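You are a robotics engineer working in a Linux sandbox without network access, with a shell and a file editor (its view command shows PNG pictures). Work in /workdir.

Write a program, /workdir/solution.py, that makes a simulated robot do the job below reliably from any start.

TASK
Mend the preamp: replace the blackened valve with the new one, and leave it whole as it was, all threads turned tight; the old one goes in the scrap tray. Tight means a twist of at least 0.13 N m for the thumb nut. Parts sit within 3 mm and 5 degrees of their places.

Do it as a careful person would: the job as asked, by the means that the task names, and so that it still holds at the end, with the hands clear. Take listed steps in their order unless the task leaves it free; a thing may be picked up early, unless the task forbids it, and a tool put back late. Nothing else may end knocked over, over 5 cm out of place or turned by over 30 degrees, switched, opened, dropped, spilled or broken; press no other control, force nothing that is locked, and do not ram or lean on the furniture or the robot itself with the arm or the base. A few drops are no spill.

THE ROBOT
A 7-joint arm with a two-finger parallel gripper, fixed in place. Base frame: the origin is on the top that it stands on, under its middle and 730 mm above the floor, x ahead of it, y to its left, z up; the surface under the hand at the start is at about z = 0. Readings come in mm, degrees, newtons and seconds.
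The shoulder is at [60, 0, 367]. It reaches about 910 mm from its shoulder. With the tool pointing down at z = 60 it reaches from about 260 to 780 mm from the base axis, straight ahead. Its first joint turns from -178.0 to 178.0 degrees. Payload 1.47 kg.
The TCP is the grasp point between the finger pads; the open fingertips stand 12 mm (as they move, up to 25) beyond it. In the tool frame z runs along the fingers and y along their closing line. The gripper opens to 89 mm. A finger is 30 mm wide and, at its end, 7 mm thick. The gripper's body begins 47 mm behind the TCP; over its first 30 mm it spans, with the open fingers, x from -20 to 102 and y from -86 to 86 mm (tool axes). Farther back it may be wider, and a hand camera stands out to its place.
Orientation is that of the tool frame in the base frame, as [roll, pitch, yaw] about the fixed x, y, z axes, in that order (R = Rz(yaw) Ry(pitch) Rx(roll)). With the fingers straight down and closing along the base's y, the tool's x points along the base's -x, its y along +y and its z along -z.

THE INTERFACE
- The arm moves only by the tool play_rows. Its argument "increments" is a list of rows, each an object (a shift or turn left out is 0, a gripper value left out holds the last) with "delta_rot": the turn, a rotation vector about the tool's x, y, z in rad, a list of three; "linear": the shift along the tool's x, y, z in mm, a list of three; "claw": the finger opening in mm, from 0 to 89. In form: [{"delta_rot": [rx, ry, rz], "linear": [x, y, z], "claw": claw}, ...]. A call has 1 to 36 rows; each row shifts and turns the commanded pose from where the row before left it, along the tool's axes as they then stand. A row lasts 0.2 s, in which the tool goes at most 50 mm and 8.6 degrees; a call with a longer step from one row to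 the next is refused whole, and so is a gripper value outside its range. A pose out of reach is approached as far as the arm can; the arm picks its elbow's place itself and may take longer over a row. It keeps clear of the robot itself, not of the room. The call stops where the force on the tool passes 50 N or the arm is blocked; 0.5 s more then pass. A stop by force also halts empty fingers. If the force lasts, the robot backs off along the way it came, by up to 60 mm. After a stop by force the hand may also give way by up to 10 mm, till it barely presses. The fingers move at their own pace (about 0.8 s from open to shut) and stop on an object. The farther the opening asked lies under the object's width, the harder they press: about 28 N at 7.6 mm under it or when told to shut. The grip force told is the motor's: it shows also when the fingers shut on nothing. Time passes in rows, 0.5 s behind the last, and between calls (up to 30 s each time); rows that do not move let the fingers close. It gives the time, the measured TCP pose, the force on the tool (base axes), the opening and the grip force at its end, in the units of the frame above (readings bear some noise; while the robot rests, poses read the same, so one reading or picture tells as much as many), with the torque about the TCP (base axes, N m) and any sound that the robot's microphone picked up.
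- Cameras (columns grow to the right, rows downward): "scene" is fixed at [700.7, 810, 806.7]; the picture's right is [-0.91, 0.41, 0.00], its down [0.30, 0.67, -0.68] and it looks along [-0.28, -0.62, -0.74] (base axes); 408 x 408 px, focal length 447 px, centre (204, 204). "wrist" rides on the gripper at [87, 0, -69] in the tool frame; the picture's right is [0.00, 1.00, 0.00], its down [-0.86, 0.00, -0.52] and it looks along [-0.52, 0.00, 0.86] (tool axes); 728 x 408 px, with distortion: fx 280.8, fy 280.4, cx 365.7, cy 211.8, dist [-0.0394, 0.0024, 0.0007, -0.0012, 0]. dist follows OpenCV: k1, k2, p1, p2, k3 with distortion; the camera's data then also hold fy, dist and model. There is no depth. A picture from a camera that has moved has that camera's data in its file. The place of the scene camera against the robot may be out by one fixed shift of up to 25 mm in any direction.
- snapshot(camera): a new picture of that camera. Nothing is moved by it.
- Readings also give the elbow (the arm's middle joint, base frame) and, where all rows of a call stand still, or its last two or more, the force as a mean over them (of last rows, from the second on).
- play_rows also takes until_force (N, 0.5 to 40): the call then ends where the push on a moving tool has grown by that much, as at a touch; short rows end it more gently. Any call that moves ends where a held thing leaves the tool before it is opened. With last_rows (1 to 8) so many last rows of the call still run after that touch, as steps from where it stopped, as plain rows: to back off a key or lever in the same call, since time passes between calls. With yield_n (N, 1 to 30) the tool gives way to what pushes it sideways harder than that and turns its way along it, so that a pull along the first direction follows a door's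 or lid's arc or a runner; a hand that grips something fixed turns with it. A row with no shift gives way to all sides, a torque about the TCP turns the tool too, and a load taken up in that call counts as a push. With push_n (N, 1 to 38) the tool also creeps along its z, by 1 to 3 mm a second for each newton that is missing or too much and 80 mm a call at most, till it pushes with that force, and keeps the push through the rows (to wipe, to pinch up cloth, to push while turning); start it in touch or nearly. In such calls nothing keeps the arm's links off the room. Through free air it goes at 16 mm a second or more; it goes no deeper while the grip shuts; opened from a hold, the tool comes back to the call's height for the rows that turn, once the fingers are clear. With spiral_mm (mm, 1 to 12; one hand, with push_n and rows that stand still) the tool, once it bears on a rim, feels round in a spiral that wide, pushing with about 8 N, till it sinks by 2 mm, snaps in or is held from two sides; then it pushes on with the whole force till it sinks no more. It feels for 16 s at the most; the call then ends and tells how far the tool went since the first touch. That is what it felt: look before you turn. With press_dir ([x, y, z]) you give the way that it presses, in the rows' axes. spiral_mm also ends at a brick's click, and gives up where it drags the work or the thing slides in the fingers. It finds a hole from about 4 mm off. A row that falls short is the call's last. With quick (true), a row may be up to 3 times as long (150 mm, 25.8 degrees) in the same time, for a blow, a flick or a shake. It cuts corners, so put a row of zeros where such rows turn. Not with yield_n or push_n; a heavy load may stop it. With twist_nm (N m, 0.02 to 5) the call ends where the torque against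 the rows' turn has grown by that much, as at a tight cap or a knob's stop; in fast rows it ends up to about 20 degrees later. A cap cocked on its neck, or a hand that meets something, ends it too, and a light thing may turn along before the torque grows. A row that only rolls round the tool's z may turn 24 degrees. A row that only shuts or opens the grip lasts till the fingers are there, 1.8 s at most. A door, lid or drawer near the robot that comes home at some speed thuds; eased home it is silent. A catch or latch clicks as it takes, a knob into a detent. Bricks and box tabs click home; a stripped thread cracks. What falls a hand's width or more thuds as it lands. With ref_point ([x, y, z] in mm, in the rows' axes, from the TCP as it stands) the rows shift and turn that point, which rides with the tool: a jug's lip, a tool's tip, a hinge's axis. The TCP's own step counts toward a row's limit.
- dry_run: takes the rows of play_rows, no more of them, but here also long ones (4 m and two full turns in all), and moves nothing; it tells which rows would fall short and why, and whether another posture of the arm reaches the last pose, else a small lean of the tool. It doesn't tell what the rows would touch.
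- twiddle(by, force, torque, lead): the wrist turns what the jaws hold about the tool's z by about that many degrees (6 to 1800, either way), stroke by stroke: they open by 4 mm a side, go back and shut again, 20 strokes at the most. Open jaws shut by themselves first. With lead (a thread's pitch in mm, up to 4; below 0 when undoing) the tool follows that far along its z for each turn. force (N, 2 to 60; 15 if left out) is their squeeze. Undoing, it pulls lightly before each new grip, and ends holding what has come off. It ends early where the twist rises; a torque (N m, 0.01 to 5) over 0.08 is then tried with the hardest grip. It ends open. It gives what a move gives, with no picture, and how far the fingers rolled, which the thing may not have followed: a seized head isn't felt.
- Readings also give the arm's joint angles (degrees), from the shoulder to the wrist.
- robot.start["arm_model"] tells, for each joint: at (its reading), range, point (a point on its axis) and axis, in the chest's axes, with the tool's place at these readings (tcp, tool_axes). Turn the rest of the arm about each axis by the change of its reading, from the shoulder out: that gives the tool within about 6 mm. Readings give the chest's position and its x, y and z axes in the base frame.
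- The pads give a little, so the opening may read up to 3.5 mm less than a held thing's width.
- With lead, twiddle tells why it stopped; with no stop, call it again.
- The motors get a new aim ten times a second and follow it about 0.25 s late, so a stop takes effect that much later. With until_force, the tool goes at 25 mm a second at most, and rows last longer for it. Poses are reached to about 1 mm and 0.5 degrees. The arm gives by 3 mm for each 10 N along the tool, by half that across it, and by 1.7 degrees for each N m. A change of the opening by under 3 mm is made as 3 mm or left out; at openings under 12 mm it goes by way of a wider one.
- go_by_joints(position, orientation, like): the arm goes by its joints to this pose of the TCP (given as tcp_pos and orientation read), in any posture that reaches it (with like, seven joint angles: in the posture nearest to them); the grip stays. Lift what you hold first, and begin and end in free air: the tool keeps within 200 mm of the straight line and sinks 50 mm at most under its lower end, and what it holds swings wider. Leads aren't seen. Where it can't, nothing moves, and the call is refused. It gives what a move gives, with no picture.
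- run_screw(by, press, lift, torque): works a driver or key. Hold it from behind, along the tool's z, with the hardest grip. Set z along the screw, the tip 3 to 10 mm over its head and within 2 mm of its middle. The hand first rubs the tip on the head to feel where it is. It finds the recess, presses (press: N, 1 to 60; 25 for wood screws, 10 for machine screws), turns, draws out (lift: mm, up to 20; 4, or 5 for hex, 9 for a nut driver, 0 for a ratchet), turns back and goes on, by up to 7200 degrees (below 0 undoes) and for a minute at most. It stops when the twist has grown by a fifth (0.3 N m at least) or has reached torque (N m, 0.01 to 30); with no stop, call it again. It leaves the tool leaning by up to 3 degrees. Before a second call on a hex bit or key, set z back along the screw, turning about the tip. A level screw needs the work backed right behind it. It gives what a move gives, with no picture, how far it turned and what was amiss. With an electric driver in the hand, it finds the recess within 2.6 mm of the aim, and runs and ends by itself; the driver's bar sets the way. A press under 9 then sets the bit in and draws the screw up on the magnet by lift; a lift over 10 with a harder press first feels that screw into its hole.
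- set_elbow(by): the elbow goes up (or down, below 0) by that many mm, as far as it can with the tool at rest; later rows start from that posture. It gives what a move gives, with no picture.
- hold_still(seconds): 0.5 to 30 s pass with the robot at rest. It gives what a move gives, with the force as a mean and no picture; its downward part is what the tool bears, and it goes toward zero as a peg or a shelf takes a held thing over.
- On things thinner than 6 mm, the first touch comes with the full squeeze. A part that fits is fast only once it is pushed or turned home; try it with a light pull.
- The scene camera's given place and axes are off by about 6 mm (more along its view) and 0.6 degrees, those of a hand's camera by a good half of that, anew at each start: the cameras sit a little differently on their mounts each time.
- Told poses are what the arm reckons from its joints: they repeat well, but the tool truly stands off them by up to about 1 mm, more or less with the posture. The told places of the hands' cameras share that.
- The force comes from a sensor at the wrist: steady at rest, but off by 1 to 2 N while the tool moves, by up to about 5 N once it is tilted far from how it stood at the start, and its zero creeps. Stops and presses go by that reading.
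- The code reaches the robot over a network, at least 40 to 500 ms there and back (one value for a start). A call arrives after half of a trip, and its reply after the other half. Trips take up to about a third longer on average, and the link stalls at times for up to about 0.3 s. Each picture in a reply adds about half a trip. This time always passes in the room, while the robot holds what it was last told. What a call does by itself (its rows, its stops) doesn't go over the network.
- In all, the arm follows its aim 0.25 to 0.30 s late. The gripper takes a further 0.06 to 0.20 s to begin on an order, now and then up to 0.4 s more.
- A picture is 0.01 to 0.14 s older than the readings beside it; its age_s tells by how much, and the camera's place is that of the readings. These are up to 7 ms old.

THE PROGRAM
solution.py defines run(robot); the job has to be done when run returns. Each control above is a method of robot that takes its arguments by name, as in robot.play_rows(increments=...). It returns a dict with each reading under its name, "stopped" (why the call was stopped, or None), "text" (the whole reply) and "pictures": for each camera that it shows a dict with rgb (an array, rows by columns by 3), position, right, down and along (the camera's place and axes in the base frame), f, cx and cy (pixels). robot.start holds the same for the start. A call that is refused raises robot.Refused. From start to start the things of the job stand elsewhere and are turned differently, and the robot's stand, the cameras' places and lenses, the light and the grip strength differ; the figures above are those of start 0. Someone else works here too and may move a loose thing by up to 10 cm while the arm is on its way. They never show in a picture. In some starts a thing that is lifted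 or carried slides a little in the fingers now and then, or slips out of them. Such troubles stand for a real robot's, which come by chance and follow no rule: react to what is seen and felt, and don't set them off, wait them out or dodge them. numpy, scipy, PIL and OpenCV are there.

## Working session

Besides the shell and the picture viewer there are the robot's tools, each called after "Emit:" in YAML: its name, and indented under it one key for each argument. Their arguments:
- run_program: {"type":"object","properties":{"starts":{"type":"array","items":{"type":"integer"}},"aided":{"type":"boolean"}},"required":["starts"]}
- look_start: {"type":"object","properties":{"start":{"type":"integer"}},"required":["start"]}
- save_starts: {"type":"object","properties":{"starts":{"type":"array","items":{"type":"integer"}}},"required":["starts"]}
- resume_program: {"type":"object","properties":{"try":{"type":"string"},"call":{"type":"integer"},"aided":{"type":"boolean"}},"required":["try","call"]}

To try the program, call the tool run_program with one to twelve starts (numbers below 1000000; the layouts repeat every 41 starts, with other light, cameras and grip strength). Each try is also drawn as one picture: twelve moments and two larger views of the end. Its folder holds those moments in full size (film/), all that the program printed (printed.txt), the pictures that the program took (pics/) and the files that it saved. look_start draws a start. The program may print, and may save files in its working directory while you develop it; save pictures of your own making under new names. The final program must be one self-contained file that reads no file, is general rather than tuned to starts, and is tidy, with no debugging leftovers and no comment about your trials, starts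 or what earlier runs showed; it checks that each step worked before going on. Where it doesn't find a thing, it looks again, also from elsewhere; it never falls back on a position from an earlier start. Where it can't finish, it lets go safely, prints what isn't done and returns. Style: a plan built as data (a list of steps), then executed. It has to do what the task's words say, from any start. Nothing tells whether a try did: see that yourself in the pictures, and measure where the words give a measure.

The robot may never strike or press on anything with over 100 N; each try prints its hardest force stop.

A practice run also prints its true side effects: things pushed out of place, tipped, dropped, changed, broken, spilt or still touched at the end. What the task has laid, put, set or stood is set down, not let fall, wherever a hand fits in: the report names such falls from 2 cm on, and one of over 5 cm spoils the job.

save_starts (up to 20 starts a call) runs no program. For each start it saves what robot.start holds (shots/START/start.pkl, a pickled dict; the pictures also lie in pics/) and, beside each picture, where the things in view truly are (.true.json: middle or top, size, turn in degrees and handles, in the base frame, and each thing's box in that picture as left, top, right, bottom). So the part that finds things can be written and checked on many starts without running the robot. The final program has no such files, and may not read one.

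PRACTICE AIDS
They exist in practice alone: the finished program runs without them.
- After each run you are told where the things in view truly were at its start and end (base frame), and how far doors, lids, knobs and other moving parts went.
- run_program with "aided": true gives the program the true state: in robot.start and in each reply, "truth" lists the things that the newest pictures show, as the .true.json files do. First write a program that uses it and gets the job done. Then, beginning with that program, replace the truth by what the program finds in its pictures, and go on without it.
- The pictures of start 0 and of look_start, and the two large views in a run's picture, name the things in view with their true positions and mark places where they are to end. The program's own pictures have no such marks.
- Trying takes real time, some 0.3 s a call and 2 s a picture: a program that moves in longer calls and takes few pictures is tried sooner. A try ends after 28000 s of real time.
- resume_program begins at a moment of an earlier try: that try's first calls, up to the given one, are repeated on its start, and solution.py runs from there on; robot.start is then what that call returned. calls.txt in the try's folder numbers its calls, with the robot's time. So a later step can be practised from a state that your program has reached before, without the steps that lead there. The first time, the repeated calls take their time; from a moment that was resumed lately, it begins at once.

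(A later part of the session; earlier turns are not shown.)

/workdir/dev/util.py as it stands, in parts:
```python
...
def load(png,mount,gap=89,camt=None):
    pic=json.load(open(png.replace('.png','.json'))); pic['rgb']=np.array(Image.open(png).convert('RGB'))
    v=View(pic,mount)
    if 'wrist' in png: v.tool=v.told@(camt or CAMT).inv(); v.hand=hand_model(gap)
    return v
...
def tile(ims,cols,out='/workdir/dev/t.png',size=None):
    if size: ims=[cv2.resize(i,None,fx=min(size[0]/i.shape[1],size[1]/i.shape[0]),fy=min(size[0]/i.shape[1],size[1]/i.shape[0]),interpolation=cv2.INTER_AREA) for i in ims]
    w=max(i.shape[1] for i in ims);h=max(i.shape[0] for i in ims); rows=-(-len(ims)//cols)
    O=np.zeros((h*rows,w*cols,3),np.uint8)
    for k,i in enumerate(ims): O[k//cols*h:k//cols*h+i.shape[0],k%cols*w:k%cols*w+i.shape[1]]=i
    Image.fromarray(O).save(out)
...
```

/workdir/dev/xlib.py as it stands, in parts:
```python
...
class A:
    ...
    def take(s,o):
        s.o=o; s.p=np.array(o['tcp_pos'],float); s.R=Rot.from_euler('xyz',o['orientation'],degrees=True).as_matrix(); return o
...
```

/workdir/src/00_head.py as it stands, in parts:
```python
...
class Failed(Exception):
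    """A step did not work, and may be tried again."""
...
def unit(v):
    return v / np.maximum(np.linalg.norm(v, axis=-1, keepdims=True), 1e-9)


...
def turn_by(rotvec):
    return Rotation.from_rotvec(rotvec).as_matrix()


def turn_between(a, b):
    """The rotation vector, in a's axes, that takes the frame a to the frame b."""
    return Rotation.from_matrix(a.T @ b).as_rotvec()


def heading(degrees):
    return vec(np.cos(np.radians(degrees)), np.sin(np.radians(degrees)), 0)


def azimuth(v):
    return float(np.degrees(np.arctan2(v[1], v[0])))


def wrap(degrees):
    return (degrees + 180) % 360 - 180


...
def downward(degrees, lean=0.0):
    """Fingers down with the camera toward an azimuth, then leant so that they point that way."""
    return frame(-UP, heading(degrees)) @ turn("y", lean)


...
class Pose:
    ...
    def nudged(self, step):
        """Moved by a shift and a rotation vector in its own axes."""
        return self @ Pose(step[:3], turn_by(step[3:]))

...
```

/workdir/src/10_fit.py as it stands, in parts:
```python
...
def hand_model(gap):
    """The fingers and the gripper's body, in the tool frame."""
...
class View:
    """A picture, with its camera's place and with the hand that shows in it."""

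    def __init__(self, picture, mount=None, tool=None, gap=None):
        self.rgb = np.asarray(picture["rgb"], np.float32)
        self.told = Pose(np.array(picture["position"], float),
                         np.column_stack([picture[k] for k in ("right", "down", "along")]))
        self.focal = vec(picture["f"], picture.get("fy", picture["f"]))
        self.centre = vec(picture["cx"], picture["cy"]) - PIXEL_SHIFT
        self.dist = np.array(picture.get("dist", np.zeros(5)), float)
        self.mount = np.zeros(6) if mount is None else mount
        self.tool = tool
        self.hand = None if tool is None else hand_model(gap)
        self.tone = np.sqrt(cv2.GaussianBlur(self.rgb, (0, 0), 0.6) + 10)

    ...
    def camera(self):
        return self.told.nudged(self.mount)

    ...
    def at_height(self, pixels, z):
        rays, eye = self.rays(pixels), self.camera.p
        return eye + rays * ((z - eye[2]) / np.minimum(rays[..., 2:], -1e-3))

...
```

View /workdir/dev/t.png

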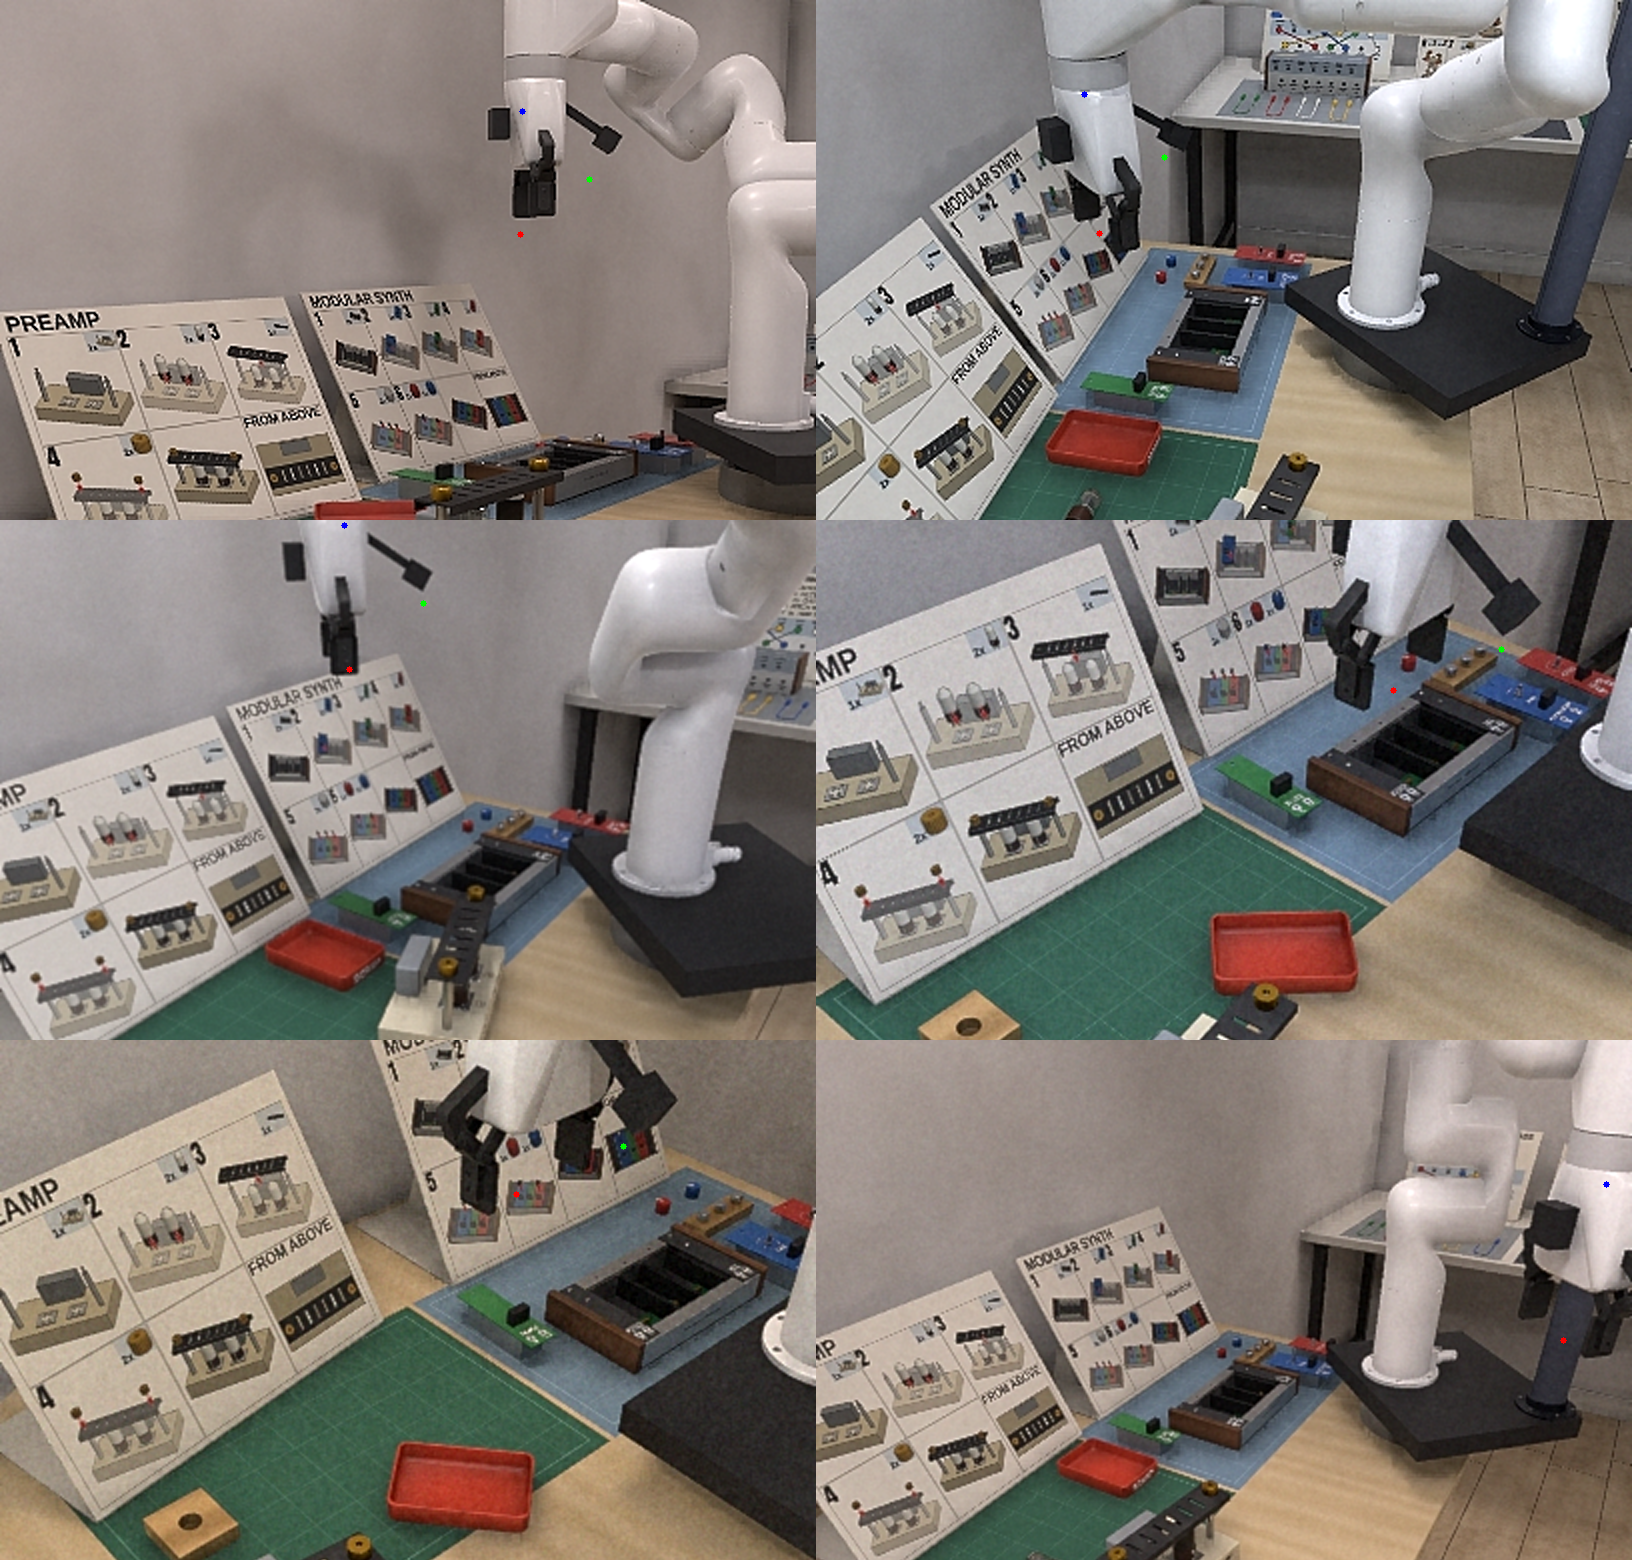

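```bash
cd /workdir; sed -i 's/ - PIXEL_SHIFT//; /^PIXEL_SHIFT/,+2d' src/10_fit.py; cat > src/20_arm.py <<'E'
# ----------------------------------------------------------------------- arm

class Chain:
    """The arm's kinematics, for many poses at once, with the elbow kept upright."""

    DRIVEN = [0, 1, 3, 4, 5, 6]
    LEVER = 300.0

    def __init__(self, start):
        model = start["arm_model"]
        chest = Pose(vec(*start["chest position"]), np.array(start["chest axes"]).T)
        self.at = np.array(model["at"])
        self.low, self.high = np.array(model["range"]).T
        self.points, self.axes = chest(model["point"]), unit(np.array(model["axis"]) @ chest.R.T)
        self.tool = chest @ Pose(vec(*model["tcp"]), np.array(model["tool_axes"]).T)
        self.shoulder = self.points[1] * (1, 1, 0)

    def forward(self, joints):
        """The tool's places, its axes and the Jacobians at these joint angles."""
        R, shift = np.tile(np.eye(3), (len(joints), 1, 1)), np.zeros((len(joints), 3))
        axes, points = [], []
        for axis, point, angle in zip(self.axes, self.points, np.radians(joints - self.at).T):
            axes.append(R @ axis)
            points.append(R @ point + shift)
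            swing = turn_by(axes[-1] * angle[:, None])
            R, shift = swing @ R, np.einsum("nij,nj->ni", swing, shift - points[-1]) + points[-1]
        p = R @ self.tool.p + shift
        columns = [np.hstack([np.cross(a, p - b), a * self.LEVER]) for a, b in zip(axes, points)]
        return p, R @ self.tool.R, np.stack(columns, -1)

    def descend(self, p, R, joints):
        """Damped Newton steps from these joint angles toward the poses."""
        joints = np.array(joints, float)
        for _ in range(30):
            at, axes, jacobian = self.forward(joints)
            twist = Rotation.from_matrix(R @ axes.transpose(0, 2, 1)).as_rotvec()
            miss = np.hstack([p - at, twist * self.LEVER])
            J = jacobian[:, :, self.DRIVEN]
            step = np.linalg.solve(J.transpose(0, 2, 1) @ J + 20 * np.eye(6),
                                   np.einsum("nij,ni->nj", J, miss)[..., None])[..., 0]
            joints[:, self.DRIVEN] += np.degrees(step / np.maximum(np.abs(step).max(1, keepdims=True) / 0.4, 1))
        joints[:, [4, 6]] = wrap(joints[:, [4, 6]])
        room = np.minimum(joints - self.low, self.high - joints).min(1)
        agility = np.linalg.svd(J, compute_uv=False)[:, -1]
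        ease = np.minimum(np.minimum(room / 25, agility / 60), 1)
        return joints, np.where(np.linalg.norm(miss, axis=1) < 0.5, ease, 0)

    def solve(self, poses):
        """Joint angles for each pose and their ease, from 0 (out of reach) to 1."""
        p, R = np.array([pose.p for pose in poses]), np.array([pose.R for pose in poses])
        wrist = p - 240 * R[:, :, 2] - self.shoulder
        seed = np.tile(vec(0, 10, 0, 100, 0, 60, 0), (len(poses), 1))
        seed[:, 0] = np.degrees(np.arctan2(wrist[:, 1], wrist[:, 0]))
        spare = self.forward(seed)[1].transpose(0, 2, 1) @ R
        seed[:, 6] = np.degrees(np.arctan2(spare[:, 1, 0] - spare[:, 0, 1], spare[:, 0, 0] + spare[:, 1, 1]))
        return self.descend(p, R, seed)

    def radius(self, p):
        return float(np.hypot(*(p - self.shoulder)[:2]))

    def bearing(self, p):
        return azimuth(p - self.shoulder)


class Arm:
    """The robot's controls, with a record of the pose that it was last told to take."""

    def __init__(self, robot):
        self.robot, self.chain = robot, Chain(robot.start)
        self.note(robot.start)
        self.aim = self.pose
        self.mount = np.zeros(6)
        self.camera = self.pose.inv() @ View(robot.start["pictures"]["wrist"]).told

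    def note(self, reply):
        self.pose = Pose(vec(*reply["tcp_pos"]),
                         Rotation.from_euler("xyz", reply["orientation"], degrees=True).as_matrix())
        self.joints, self.force = vec(*reply["joint angles"]), vec(*reply["wrist_force"])
        self.gap, self.text, self.stopped = reply["finger_gap"], reply["text"], reply["stopped"]

    def play(self, rows, end, **options):
        """Play rows that lead to a pose; tell whether they got there."""
        for first in range(0, len(rows), 36):
            self.note(self.robot.play_rows(increments=rows[first:first + 36], **options))
            if self.stopped:
                self.aim = self.pose
                return False
        self.aim = end
        return True

    def move(self, *goals, step=40.0, claw=None, rest=0, **options):
        """Go in straight lines through some poses; tell whether nothing stopped the arm."""
        rows, here = [], self.aim
        for goal in goals:
            shift, twist = goal.p - here.p, turn_between(here.R, goal.R)
            count = int(max(np.linalg.norm(shift) / step, np.linalg.norm(twist) / np.radians(8))) + 1
            for i in range(count):
                axes = here.R @ turn_by(twist * i / count)
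                rows.append({"linear": (shift @ axes / count).tolist(), "delta_rot": (twist / count).tolist()})
            here = goal
        if claw is not None:
            rows[0]["claw"] = float(claw)
        return self.play(rows + [{}] * rest, here, **options)

    def go(self, *goals, **options):
        """A move through free air."""
        if not self.move(*goals, **options):
            raise Failed(f"the arm was stopped on its way: {self.stopped}")

    def roll(self, degrees, advance=0.0, before=(), after=(), **options):
        """Roll about the tool's axis while advancing along it, between some rows that stand still."""
        count = int(abs(degrees) / 23.5) + 1
        row = {"linear": [0, 0, advance / count], "delta_rot": [0, 0, float(np.radians(degrees)) / count]}
        end = self.aim.nudged(vec(0, 0, advance, 0, 0, np.radians(degrees)))
        return self.play([*before, *[row] * count, *after], end, **options)

    def grip(self, opening):
        self.play([{"claw": float(opening)}], self.aim)

    def swing(self, goal, joints):
        """Go to a pose by the joints."""
        try:
            self.note(self.robot.go_by_joints(
                position=goal.p.tolist(), like=joints.tolist(),
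                orientation=Rotation.from_matrix(goal.R).as_euler("xyz", degrees=True).tolist()))
        except self.robot.Refused as refusal:
            raise Failed(f"the arm can't get there: {refusal}") from refusal
        self.aim = self.pose if self.stopped else goal
        if self.stopped:
            raise Failed(f"the arm was stopped on its way: {self.stopped}")

    def look(self):
        view = View(self.robot.snapshot(camera="wrist")["pictures"]["wrist"], self.mount)
        view.tool, view.hand = view.told @ self.camera.inv(), hand_model(self.gap)
        return view


E
python - <<'E'
import re
s=open('/workdir/src/10_fit.py').read()
s=s.replace('''    def __init__(self, picture, mount=None, tool=None, gap=None):''','''    def __init__(self, picture, mount=None):''')
s=s.replace('''        self.tool = tool
        self.hand = None if tool is None else hand_model(gap)
''','''        self.tool = self.hand = None
''')
open('/workdir/src/10_fit.py','w').write(s)
E
cat > dev/k1.py <<'E'
from util import *
import time
S=pickle.load(open('/workdir/shots/0/start.pkl','rb')); C=Chain(S)
for i in (1,7,11,14):
    s=pickle.load(open(f'/workdir/shots/{i}/start.pkl','rb')); p,R,J=C.forward(np.array([s['joint angles']])); print(p[0]-s['tcp_pos'])
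def row(z,lean,az=0):
    rs=np.arange(250,900,50.); P=[Pose(vec(60+r,0,z),downward(az,lean)) for r in rs]; t=time.time(); q,e=C.solve(P)
    print(f'z{z} lean{lean} az{az}',' '.join(f'{x:.2f}({a:4.0f},{b:4.0f})' if x>0 else '      --       ' for x,a,b in zip(e,q[:,4],q[:,5])))
print(np.arange(250,900,50.))
for z,l,a in((130,0,0),(25,0,0),(250,0,0),(20,45,0),(20,45,30),(20,45,60),(20,45,90),(20,45,130),(20,45,160),(120,45,0),(45,55,0),(45,55,45),(45,55,90),(55,-45,160),(55,-45,120),(55,-45,90),(55,-45,45),(55,-45,0),(400,35,0),(400,0,0)): row(z,l,a)
rs=np.arange(690,740,4.); q,e=C.solve([Pose(vec(60+r,0,131),downward(0)) for r in rs]); print(np.c_[rs,e,q[:,3]].T)
q,e=C.solve([Pose(vec(60+r,0,190),downward(0)) for r in rs]); print(np.c_[rs,e,q[:,3]].T)
q,e=C.solve([Pose(vec(60+r,0,250),downward(0)) for r in rs]); print(np.c_[rs,e,q[:,3]].T)
t=time.time(); C.solve([Pose(vec(500,0,130),downward(0))]*1000); print(time.time()-t)
t=time.time(); C.solve([Pose(vec(500,0,130),downward(0))]); print(time.time()-t)
E
python dev/k1.py
```

```text
[-0.22  0.65 -0.05]
[0.33 0.4  0.3 ]
[-0.05 -0.11 -0.08]
[ 0.35 -0.68  0.07]
[250. 300. 350. 400. 450. 500. 550. 600. 650. 700. 750. 800. 850.]
z130 lean0 az0 0.31(   0,  23) 0.70(   0,  22) 1.00(   0,  24) 1.00(  -0,  27) 1.00(  -0,  30) 1.00(  -0,  35) 1.00(  -0,  40) 1.00(  -0,  45) 1.00(  -0,  53) 0.88(  -0,  64)       --              --              --       
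z25 lean0 az0 0.50(   0,  -9) 0.17(   0,  -2) 0.25(  -0,   4) 0.62(  -0,  10) 0.96(  -0,  16) 1.00(  -0,  22) 1.00(  -0,  28) 1.00(  -0,  35) 1.00(  -0,  44) 0.77(  -0,  56)       --              --              --       
z250 lean0 az0 0.64(   0,  56) 0.97(   0,  51) 1.00(   0,  49) 1.00(   0,  49) 1.00(   0,  50) 1.00(  -0,  52) 1.00(  -0,  56) 1.00(  -0,  60) 1.00(  -0,  67) 0.61(  -0,  79)       --              --              --       
z20 lean45 az0       --              --        0.38(  -0, -86) 0.79(  -0, -75) 1.00(  -0, -66) 1.00(  -0, -58) 1.00(  -0, -50) 1.00(  -0, -42) 1.00(  -0, -34) 1.00(  -0, -26) 0.60(  -0, -17) 0.08(  -0,  -6)       --       
z20 lean45 az30 0.43( 133,  54) 0.14( 136,  51)       --              --        0.15( 135,  38) 0.40( 132,  34) 0.69( 127,  31) 1.00( 121,  27) 1.00( 113,  24) 1.00( 101,  22) 0.99(  87,  22) 0.77(  67,  24)       --       
z20 lean45 az60 0.16(  97,  45)       --              --        0.27(  95,  44) 0.55(  92,  43) 0.84(  88,  43) 1.00(  84,  42) 1.00(  79,  43) 1.00(  73,  44) 1.00(  67,  46) 0.79(  58,  51)       --              --       
z20 lean45 az90       --        0.07(  63,  47) 0.31(  61,  49) 0.55(  59,  51) 0.78(  57,  54) 1.00(  55,  56) 1.00(  52,  60) 1.00(  50,  64) 0.98(  47,  70)       --              --              --              --       
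z20 lean45 az130 0.02(  29,  52) 0.17(  29,  57) 0.32(  28,  62) 0.46(  27,  67) 0.61(  27,  73) 0.77(  26,  80) 0.82(  26,  90)       --              --              --              --              --              --       
z20 lean45 az160       --              --        0.05(  10,  69) 0.11(  10,  76) 0.17(  10,  84) 0.26(  10,  95)       --              --              --              --              --              --              --       
z120 lean45 az0       --        0.09(  -0, -85) 0.32(  -0, -72) 0.61(  -0, -62) 0.94(  -0, -54) 1.00(  -0, -46) 1.00(  -0, -40) 1.00(  -0, -33) 0.97(  -0, -27) 0.68(  -0, -20) 0.35(  -0, -12) 0.07(   0,  -4) 0.68(   0,  10)
z45 lean55 az0       --              --              --        0.21(  -0, -90) 0.59(  -0, -80) 0.94(  -0, -72) 1.00(  -0, -63) 1.00(  -0, -56) 1.00(  -0, -48) 1.00(  -0, -40) 1.00(  -0, -31) 0.70(  -0, -21)       --       
z45 lean55 az45 0.35( 103,  57) 0.09( 108,  57)       --              --        0.21( 111,  51) 0.44( 110,  49) 0.69( 108,  47) 0.96( 105,  45) 1.00( 100,  43) 1.00(  95,  42) 1.00(  87,  41) 0.69(  75,  42)       --       
z45 lean55 az90       --        0.10(  57,  59) 0.30(  58,  61) 0.51(  58,  63) 0.72(  57,  65) 0.94(  57,  68) 1.00(  56,  71) 1.00(  54,  75) 0.81(  53,  80)       --              --              --              --       
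z55 lean-45 az160 0.29(-145,  53) 0.59(-149,  48) 0.93(-150,  44) 1.00(-149,  39) 1.00(-148,  34) 1.00(-145,  30) 1.00(-141,  25) 1.00(-135,  21) 0.95(-125,  17) 0.85(-112,  14) 0.78( -94,  13) 0.74( -70,  14)       --       
z55 lean-45 az120 0.77( -92,  45) 1.00( -93,  45) 1.00( -93,  44) 1.00( -91,  43) 1.00( -88,  43) 1.00( -85,  43) 1.00( -81,  43) 1.00( -77,  43) 1.00( -71,  44) 1.00( -65,  47) 0.95( -58,  51)       --              --       
z55 lean-45 az90 1.00( -59,  48) 1.00( -59,  49) 1.00( -58,  51) 1.00( -57,  53) 1.00( -55,  56) 1.00( -53,  58) 1.00( -51,  61) 1.00( -49,  65) 1.00( -47,  71)       --              --              --              --       
z55 lean-45 az45 1.00( -24,  57) 1.00( -24,  62) 1.00( -24,  66) 1.00( -24,  72) 1.00( -24,  78) 1.00( -23,  85) 0.76( -24,  96)       --              --              --              --              --              --       
z55 lean-45 az0 1.00(  -0,  62) 1.00(  -0,  68) 1.00(  -0,  74) 1.00(  -0,  81) 1.00(  -0,  89) 0.85(  -0, 101)       --              --              --              --              --              --              --       
z400 lean35 az0 0.49(   0,  61) 0.62(   0,  48) 0.83(   0,  38) 1.00(   0,  31) 1.00(   0,  27) 1.00(   0,  25) 1.00(   0,  25) 1.00(   0,  26) 1.00(   0,  28) 1.00(   0,  32) 1.00(   0,  37) 0.89(   0,  46)       --       
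z400 lean0 az0 1.00(   0,  84) 1.00(   0,  79) 1.00(   0,  76) 1.00(   0,  75) 1.00(   0,  74) 1.00(   0,  76) 1.00(  -0,  79) 1.00(  -0,  84) 0.58(  -0,  94)       --              --              --              --       
[[690.   694.   698.   702.   706.   710.   714.   718.   722.   726.   730.   734.   738.  ]
 [  1.     0.97   0.91   0.85   0.77   0.69   0.6    0.48   0.31   0.     0.     0.     0.  ]
 [ 60.74  58.48  56.08  53.49  50.66  47.52  43.92  39.58  33.61  20.17  18.73  24.82  19.47]]
[[690.   694.   698.   702.   706.   710.   714.   718.   722.   726.   730.   734.   738.  ]
 [  0.97   0.91   0.84   0.77   0.69   0.6    0.48   0.32   0.     0.     0.     0.     0.  ]
 [ 58.57  56.18  53.62  50.82  47.72  44.18  39.93  34.19  21.2   19.84  24.79  15.36  15.12]]
[[690.   694.   698.   702.   706.   710.   714.   718.   722.   726.   730.   734.   738.  ]
 [  0.81   0.74   0.65   0.55   0.43   0.24   0.     0.     0.     0.     0.     0.     0.  ]
 [ 52.48  49.62  46.41  42.7   38.13  31.37  29.58  26.53  21.52  10.9   10.73  10.56  10.4 ]]
0.18151140213012695
0.011250495910644531
```

```bash
cd /workdir; cat > dev/collect.py <<'E'

import pickle
def run(robot):
    arm=Arm(robot); C=arm.chain; log=[]; truth={}
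    snap=robot.snapshot
    def see(o):
        for t in o.get('truth') or []:
            if 'centre' in t: truth[(t['name'],t['centre'][2]>30 if t['name']=='valve' else tuple(np.round(np.array(t['centre'][:2])/30)) if t['name']=='thumb nut' else 0)]=t
    see(robot.start)
    def look(tag):
        o=robot.snapshot(camera='wrist'); see(o); pic=dict(o['pictures']['wrist']); pic.pop('rgb'); log.append((tag,pic,arm.gap,o.get('truth'),arm.pose.p,arm.pose.R))
    def swing(P):
        q,e=C.solve([P]); t=arm.text.split('\n')[0]
        if e[0]<=0: print('unreachable',P.p); return False
        try: arm.swing(P,q[0])
        except Failed as f: print(f); return False
        print(t,arm.text.split('\n')[0],np.round(q[0]),np.round(arm.joints-q[0]),np.round(e,2),np.round(arm.pose.p-P.p,1)); return True
    v=View(robot.start['pictures']['scene']); r,g,b=v.rgb.transpose(2,0,1)
    m=ndimage.binary_opening((g>1.5*r)&(g>1.05*b)&(g>25),iterations=2)
    yy,xx=np.nonzero(m); mid=np.median(v.at_height(np.c_[xx,yy],0.),0); az=C.bearing(mid); print('mat',mid,az,m.sum())
    arm.go(Pose(vec(*arm.aim.p[:2],400),arm.aim.R),claw=0)
    for a,r,l in((-30,330,40),(0,330,40),(30,330,40),(15,560,20),(-15,560,20)):
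        swing(Pose(C.shoulder+heading(az+a)*r+UP*390,downward(az+a,l))); look('survey')
    g=truth[('valve guard',0)]; c=vec(*g['centre'][:2],0); b=C.bearing(c)
    swing(Pose(c+UP*260,downward(b+135))); arm.grip(50); look('cal')
    for dz in(-70,0,60):
        arm.roll(90,-dz); look('cal')
    s=vec(*truth[('valve',False)]['centre']); b=C.bearing(s); arm.grip(89)
    for a,l,d in((0,40,190),(35,40,170)):
        R=downward(b+a,l); P=Pose(s,R@np.eye(3)); cam=(Pose(vec(0,0,0),R)@arm.camera)
        eye=s-heading(b+a)*(110 if C.radius(s)>560 else 40)+UP*(d+130)
        if swing(Pose(eye-cam.p,R)): look('spare')
    pickle.dump((log,list(truth.values()),arm.camera.p,arm.camera.R,az),open('log.pkl','wb'))
    print(arm.text.split('\n')[0])
E
cat src/*.py dev/collect.py > solution.py
```

```text
(no output)
```

Emit:
run_program:
  starts: [1,4,18]
  aided: true

```text
start 1: the program crashed; ended at 20 s after 15 calls; force stops 0; side effects: none; picture: runs/018_start1/film.png
truly, at the start (base frame, mm): valve preamp middle [451.0, 250.0, 58.0], turned -146.0 degrees; valve guard middle [441.0, 265.0, 100.0], turned -146.0 degrees; valve middle [466.0, 281.0, 61.0], turned -146.0 degrees; valve middle [572.0, 70.0, 15.0], turned -62.0 degrees; thumb nut middle [510.0, 310.0, 112.0], turned -146.0 degrees; thumb nut middle [373.0, 219.0, 112.0], turned -146.0 degrees; blackened valve middle [416.0, 248.0, 61.0], turned -146.0 degrees; scrap tray top [495.0, -35.0, 4.0], turned -135.0 degrees; noise module middle [424.0, -109.0, 26.0], turned -138.0 degrees; scrap tray middle [495.0, -35.0, 13.0], turned -135.0 degrees; preamp leaflet middle [719.0, -93.0, 133.0], turned -134.0 degrees; modular synth case middle [245.0, -175.0, 22.0], turned -135.0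 degrees; modular synth leaflet middle [406.0, -420.0, 133.0], turned -135.0 degrees
truly, at the end (base frame, mm): valve preamp middle [451.0, 250.0, 58.0], turned -146.0 degrees; valve guard middle [441.0, 265.0, 100.0], turned -146.0 degrees; valve middle [466.0, 281.0, 61.0], turned -146.0 degrees; valve middle [572.0, 70.0, 15.0], turned -62.0 degrees; thumb nut middle [510.0, 310.0, 112.0], turned -146.0 degrees; thumb nut middle [373.0, 219.0, 112.0], turned -146.0 degrees; blackened valve middle [416.0, 248.0, 61.0], turned -146.0 degrees; scrap tray top [495.0, -35.0, 4.0], turned -135.0 degrees; valve block middle [716.0, 225.0, 10.0], turned -135.0 degrees; scrap tray middle [495.0, -35.0, 13.0], turned -135.0 degrees; noise module middle [424.0, -109.0, 26.0], turned -138.0 degrees
mat [634.3416011  162.91700295   0.        ] 15.84084748835644 17672
t: 1.2 t: 5.5 [-14. -63.   0. 169.  -0.  35.   0.] [ 0.  0.  0.  0. -0. -0.  0.] [0.5] [ 0.5 -0.1  0. ]
t: 5.5 t: 7.1 [ 16. -63.   0. 169.  -0.  35.   0.] [-0.  0.  0. -0.  0.  0. -0.] [0.5] [-0.1 -0.   0.4]
t: 7.1 t: 8.7 [ 46. -63.   0. 169.  -0.  35.   0.] [-0. -0.  0.  0.  1. -0. -0.] [0.5] [-0.1 -0.6 -0.1]
t: 8.7 t: 11.8 [ 31.   1.   0. 112.  -0.  47.   0.] [ 0. -0. -0.  0. -0. -0.  0.] [1.] [-0.   0.1 -0.2]
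t: 11.8 t: 13.6 [  1.   1.   0. 112.  -0.  47.   0.] [ 14.  -0. -14.   0.   1.  -0.  -1.] [1.] [-1.  -0.5 -0.1]
t: 13.6 t: 18.0 [  35.    4.    0.  124.   -0.   52. -135.] [-7. -0.  7.  0. -1. -0.  1.] [1.] [ 0.  -0.1 -0.4]
Traceback (most recent call last):
  File "solution.py", line 526, in run
    arm.roll(90,-dz); look('cal')
    ~~~~~~~~^^^^^^^^
  File "solution.py", line 477, in roll
    return self.play([*before, *[row] * count, *after], end, **options)
           ~~~~~~~~~^^^^^^^^^^^^^^^^^^^^^^^^^^^^^^^^^^^^^^^^^^^^^^^^^^^
  File "solution.py", line 446, in play
    self.note(self.robot.play_rows(increments=rows[first:first + 36], **options))
              ~~~~~~~~~~~~~~~~~~~~^^^^^^^^^^^^^^^^^^^^^^^^^^^^^^^^^^^^^^^^^^^^^^
Refused: row 1 steps farther than a row can; nothing moved

start 4: the program crashed; ended at 19 s after 15 calls; force stops 0; side effects: none; picture: runs/018_start4/film.png
truly, at the start (base frame, mm): valve preamp middle [637.0, 146.0, 58.0], turned -136.0 degrees; valve guard middle [625.0, 159.0, 100.0], turned -136.0 degrees; valve middle [646.0, 180.0, 61.0], turned -136.0 degrees; valve middle [785.0, 377.0, 15.0], turned 101.0 degrees; thumb nut middle [684.0, 216.0, 112.0], turned -136.0 degrees; thumb nut middle [566.0, 103.0, 112.0], turned -136.0 degrees; blackened valve middle [603.0, 139.0, 61.0], turned -136.0 degrees; scrap tray top [430.0, 122.0, 4.0], turned 41.0 degrees; modular synth leaflet middle [406.0, -349.0, 133.0], turned -135.0 degrees; noise module middle [424.0, -38.0, 26.0], turned -138.0 degrees; modular synth case middle [245.0, -104.0, 22.0], turned -135.0 degrees; preamp leaflet middle [734.0, -7.0, 133.0], turned -134.0 degrees; scrap tray middle [430.0, 122.0, 13.0], turned 41.0 degrees
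truly, at the end (base frame, mm): valve preamp middle [637.0, 146.0, 58.0], turned -136.0 degrees; valve guard middle [625.0, 159.0, 100.0], turned -136.0 degrees; valve middle [646.0, 180.0, 61.0], turned -136.0 degrees; valve middle [785.0, 377.0, 15.0], turned 101.0 degrees; thumb nut middle [684.0, 216.0, 112.0], turned -136.0 degrees; thumb nut middle [566.0, 103.0, 112.0], turned -136.0 degrees; blackened valve middle [603.0, 139.0, 61.0], turned -136.0 degrees; scrap tray top [430.0, 122.0, 4.0], turned 41.0 degrees; preamp leaflet middle [734.0, -7.0, 133.0], turned -134.0 degrees; valve block middle [715.0, 296.0, 10.0], turned -135.0 degrees; scrap tray middle [430.0, 122.0, 13.0], turned 41.0 degrees; noise module middle [424.0, -38.0, 26.0], turned -138.0 degrees
mat [600.29816874 262.95262915   0.        ] 25.940655182477236 16563
t: 1.3 t: 5.2 [ -4. -63.   0. 168.   0.  35.  -0.] [ 0. -0.  0.  0. -0.  0.  0.] [0.5] [-0.3  0.1  0.2]
t: 5.2 t: 7.0 [ 26. -63.   0. 168.   0.  35.  -0.] [-0. -0.  0.  0. -0. -0.  0.] [0.5] [-0.2 -0.3 -0.5]
t: 7.0 t: 8.8 [ 56. -63.   0. 168.   0.  35.  -0.] [-0.  0.  1. -0.  1.  0. -0.] [0.5] [ 0.3  0.4 -0.2]
t: 8.8 t: 11.4 [ 41.   1.   0. 112.   0.  47.  -0.] [ 1.  0. -1. -0.  0. -0. -0.] [1.] [ 0.9 -0.2 -0.2]
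t: 11.4 t: 13.3 [ 11.   1.   0. 112.   0.  47.  -0.] [ 14.   0. -14.  -0.   1.   0.  -1.] [1.] [ 0.3 -0.9 -0.4]
t: 13.3 t: 17.1 [  16.   26.    0.   94.    0.   61. -135.] [-3.  0.  4. -0. -2. -0.  1.] [1.] [ 0.1  0.2 -0.4]
Traceback (most recent call last):
  File "solution.py", line 526, in run
    arm.roll(90,-dz); look('cal')
    ~~~~~~~~^^^^^^^^
  File "solution.py", line 477, in roll
    return self.play([*before, *[row] * count, *after], end, **options)
           ~~~~~~~~~^^^^^^^^^^^^^^^^^^^^^^^^^^^^^^^^^^^^^^^^^^^^^^^^^^^
  File "solution.py", line 446, in play
    self.note(self.robot.play_rows(increments=rows[first:first + 36], **options))
              ~~~~~~~~~~~~~~~~~~~~^^^^^^^^^^^^^^^^^^^^^^^^^^^^^^^^^^^^^^^^^^^^^^
Refused: row 1 steps farther than a row can; nothing moved

start 18: the program crashed; ended at 19 s after 15 calls; force stops 0; side effects: none; picture: runs/018_start18/film.png
truly, at the start (base frame, mm): valve preamp middle [513.0, 396.0, 58.0], turned -88.0 degrees; valve guard middle [495.0, 395.0, 100.0], turned -88.0 degrees; valve middle [494.0, 425.0, 61.0], turned -88.0 degrees; valve middle [854.0, 259.0, 15.0], turned -153.0 degrees; thumb nut middle [492.0, 477.0, 112.0], turned -88.0 degrees; thumb nut middle [497.0, 313.0, 112.0], turned -88.0 degrees; blackened valve middle [496.0, 365.0, 61.0], turned -88.0 degrees; scrap tray top [720.0, 212.0, 4.0], turned -39.0 degrees; noise module middle [530.0, -3.0, 26.0], turned -138.0 degrees; modular synth case middle [351.0, -68.0, 22.0], turned -135.0 degrees; modular synth leaflet middle [512.0, -314.0, 133.0], turned -135.0 degrees
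truly, at the end (base frame, mm): valve preamp middle [513.0, 396.0, 58.0], turned -88.0 degrees; valve guard middle [495.0, 395.0, 100.0], turned -88.0 degrees; valve middle [494.0, 425.0, 61.0], turned -88.0 degrees; valve middle [854.0, 259.0, 15.0], turned -153.0 degrees; thumb nut middle [492.0, 477.0, 112.0], turned -88.0 degrees; thumb nut middle [497.0, 313.0, 112.0], turned -88.0 degrees; blackened valve middle [496.0, 365.0, 61.0], turned -88.0 degrees; scrap tray top [720.0, 212.0, 4.0], turned -39.0 degrees; scrap tray middle [720.0, 212.0, 13.0], turned -39.0 degrees; valve block middle [822.0, 331.0, 10.0], turned -135.0 degrees
mat [642.52069902 264.79175434   0.        ] 24.422774011616603 7236
t: 1.0 t: 4.9 [ -6. -63.   0. 168.   0.  35.  -0.] [ 0.  0.  0. -0.  0.  0.  0.] [0.5] [-0.2 -0.5 -0.1]
t: 4.9 t: 6.6 [ 24. -63.   0. 168.   0.  35.  -0.] [-0.  0.  1. -0.  0.  0.  0.] [0.5] [-0.2  0.1 -0.6]
t: 6.6 t: 8.2 [ 54. -63.   0. 168.   0.  35.  -0.] [-0.  0.  1. -0.  0.  0. -0.] [0.5] [-0.3  0.7  0.1]
t: 8.2 t: 10.7 [ 39.   1.   0. 112.   0.  47.  -0.] [ 1. -0. -1. -0.  0.  0. -0.] [1.] [-0.1 -0.3  0.2]
t: 10.7 t: 13.1 [  9.   1.   0. 112.   0.  47.  -0.] [ 15.   0. -15.  -0.   1.   0.  -0.] [1.] [-0.2  1.4 -0.2]
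t: 13.1 t: 17.6 [  42.   26.    0.   94.   -0.   61. -135.] [-2. -0.  3.  0. -1. -0.  1.] [1.] [ 0.  -0.2  0.3]
Traceback (most recent call last):
  File "solution.py", line 526, in run
    arm.roll(90,-dz); look('cal')
    ~~~~~~~~^^^^^^^^
  File "solution.py", line 477, in roll
    return self.play([*before, *[row] * count, *after], end, **options)
           ~~~~~~~~~^^^^^^^^^^^^^^^^^^^^^^^^^^^^^^^^^^^^^^^^^^^^^^^^^^^
  File "solution.py", line 446, in play
    self.note(self.robot.play_rows(increments=rows[first:first + 36], **options))
              ~~~~~~~~~~~~~~~~~~~~^^^^^^^^^^^^^^^^^^^^^^^^^^^^^^^^^^^^^^^^^^^^^^
Refused: row 1 steps farther than a row can; nothing moved
```

```bash
cd /workdir; sed -i "s/arm.roll(90,-dz); look('cal')/arm.roll(90); arm.go(arm.aim.raised(dz)); look('cal')/" dev/collect.py; sed -i 's/c+UP\*260/c+UP*250/' dev/collect.py; cat src/*.py dev/collect.py > solution.py
```

```text
(no output)
```

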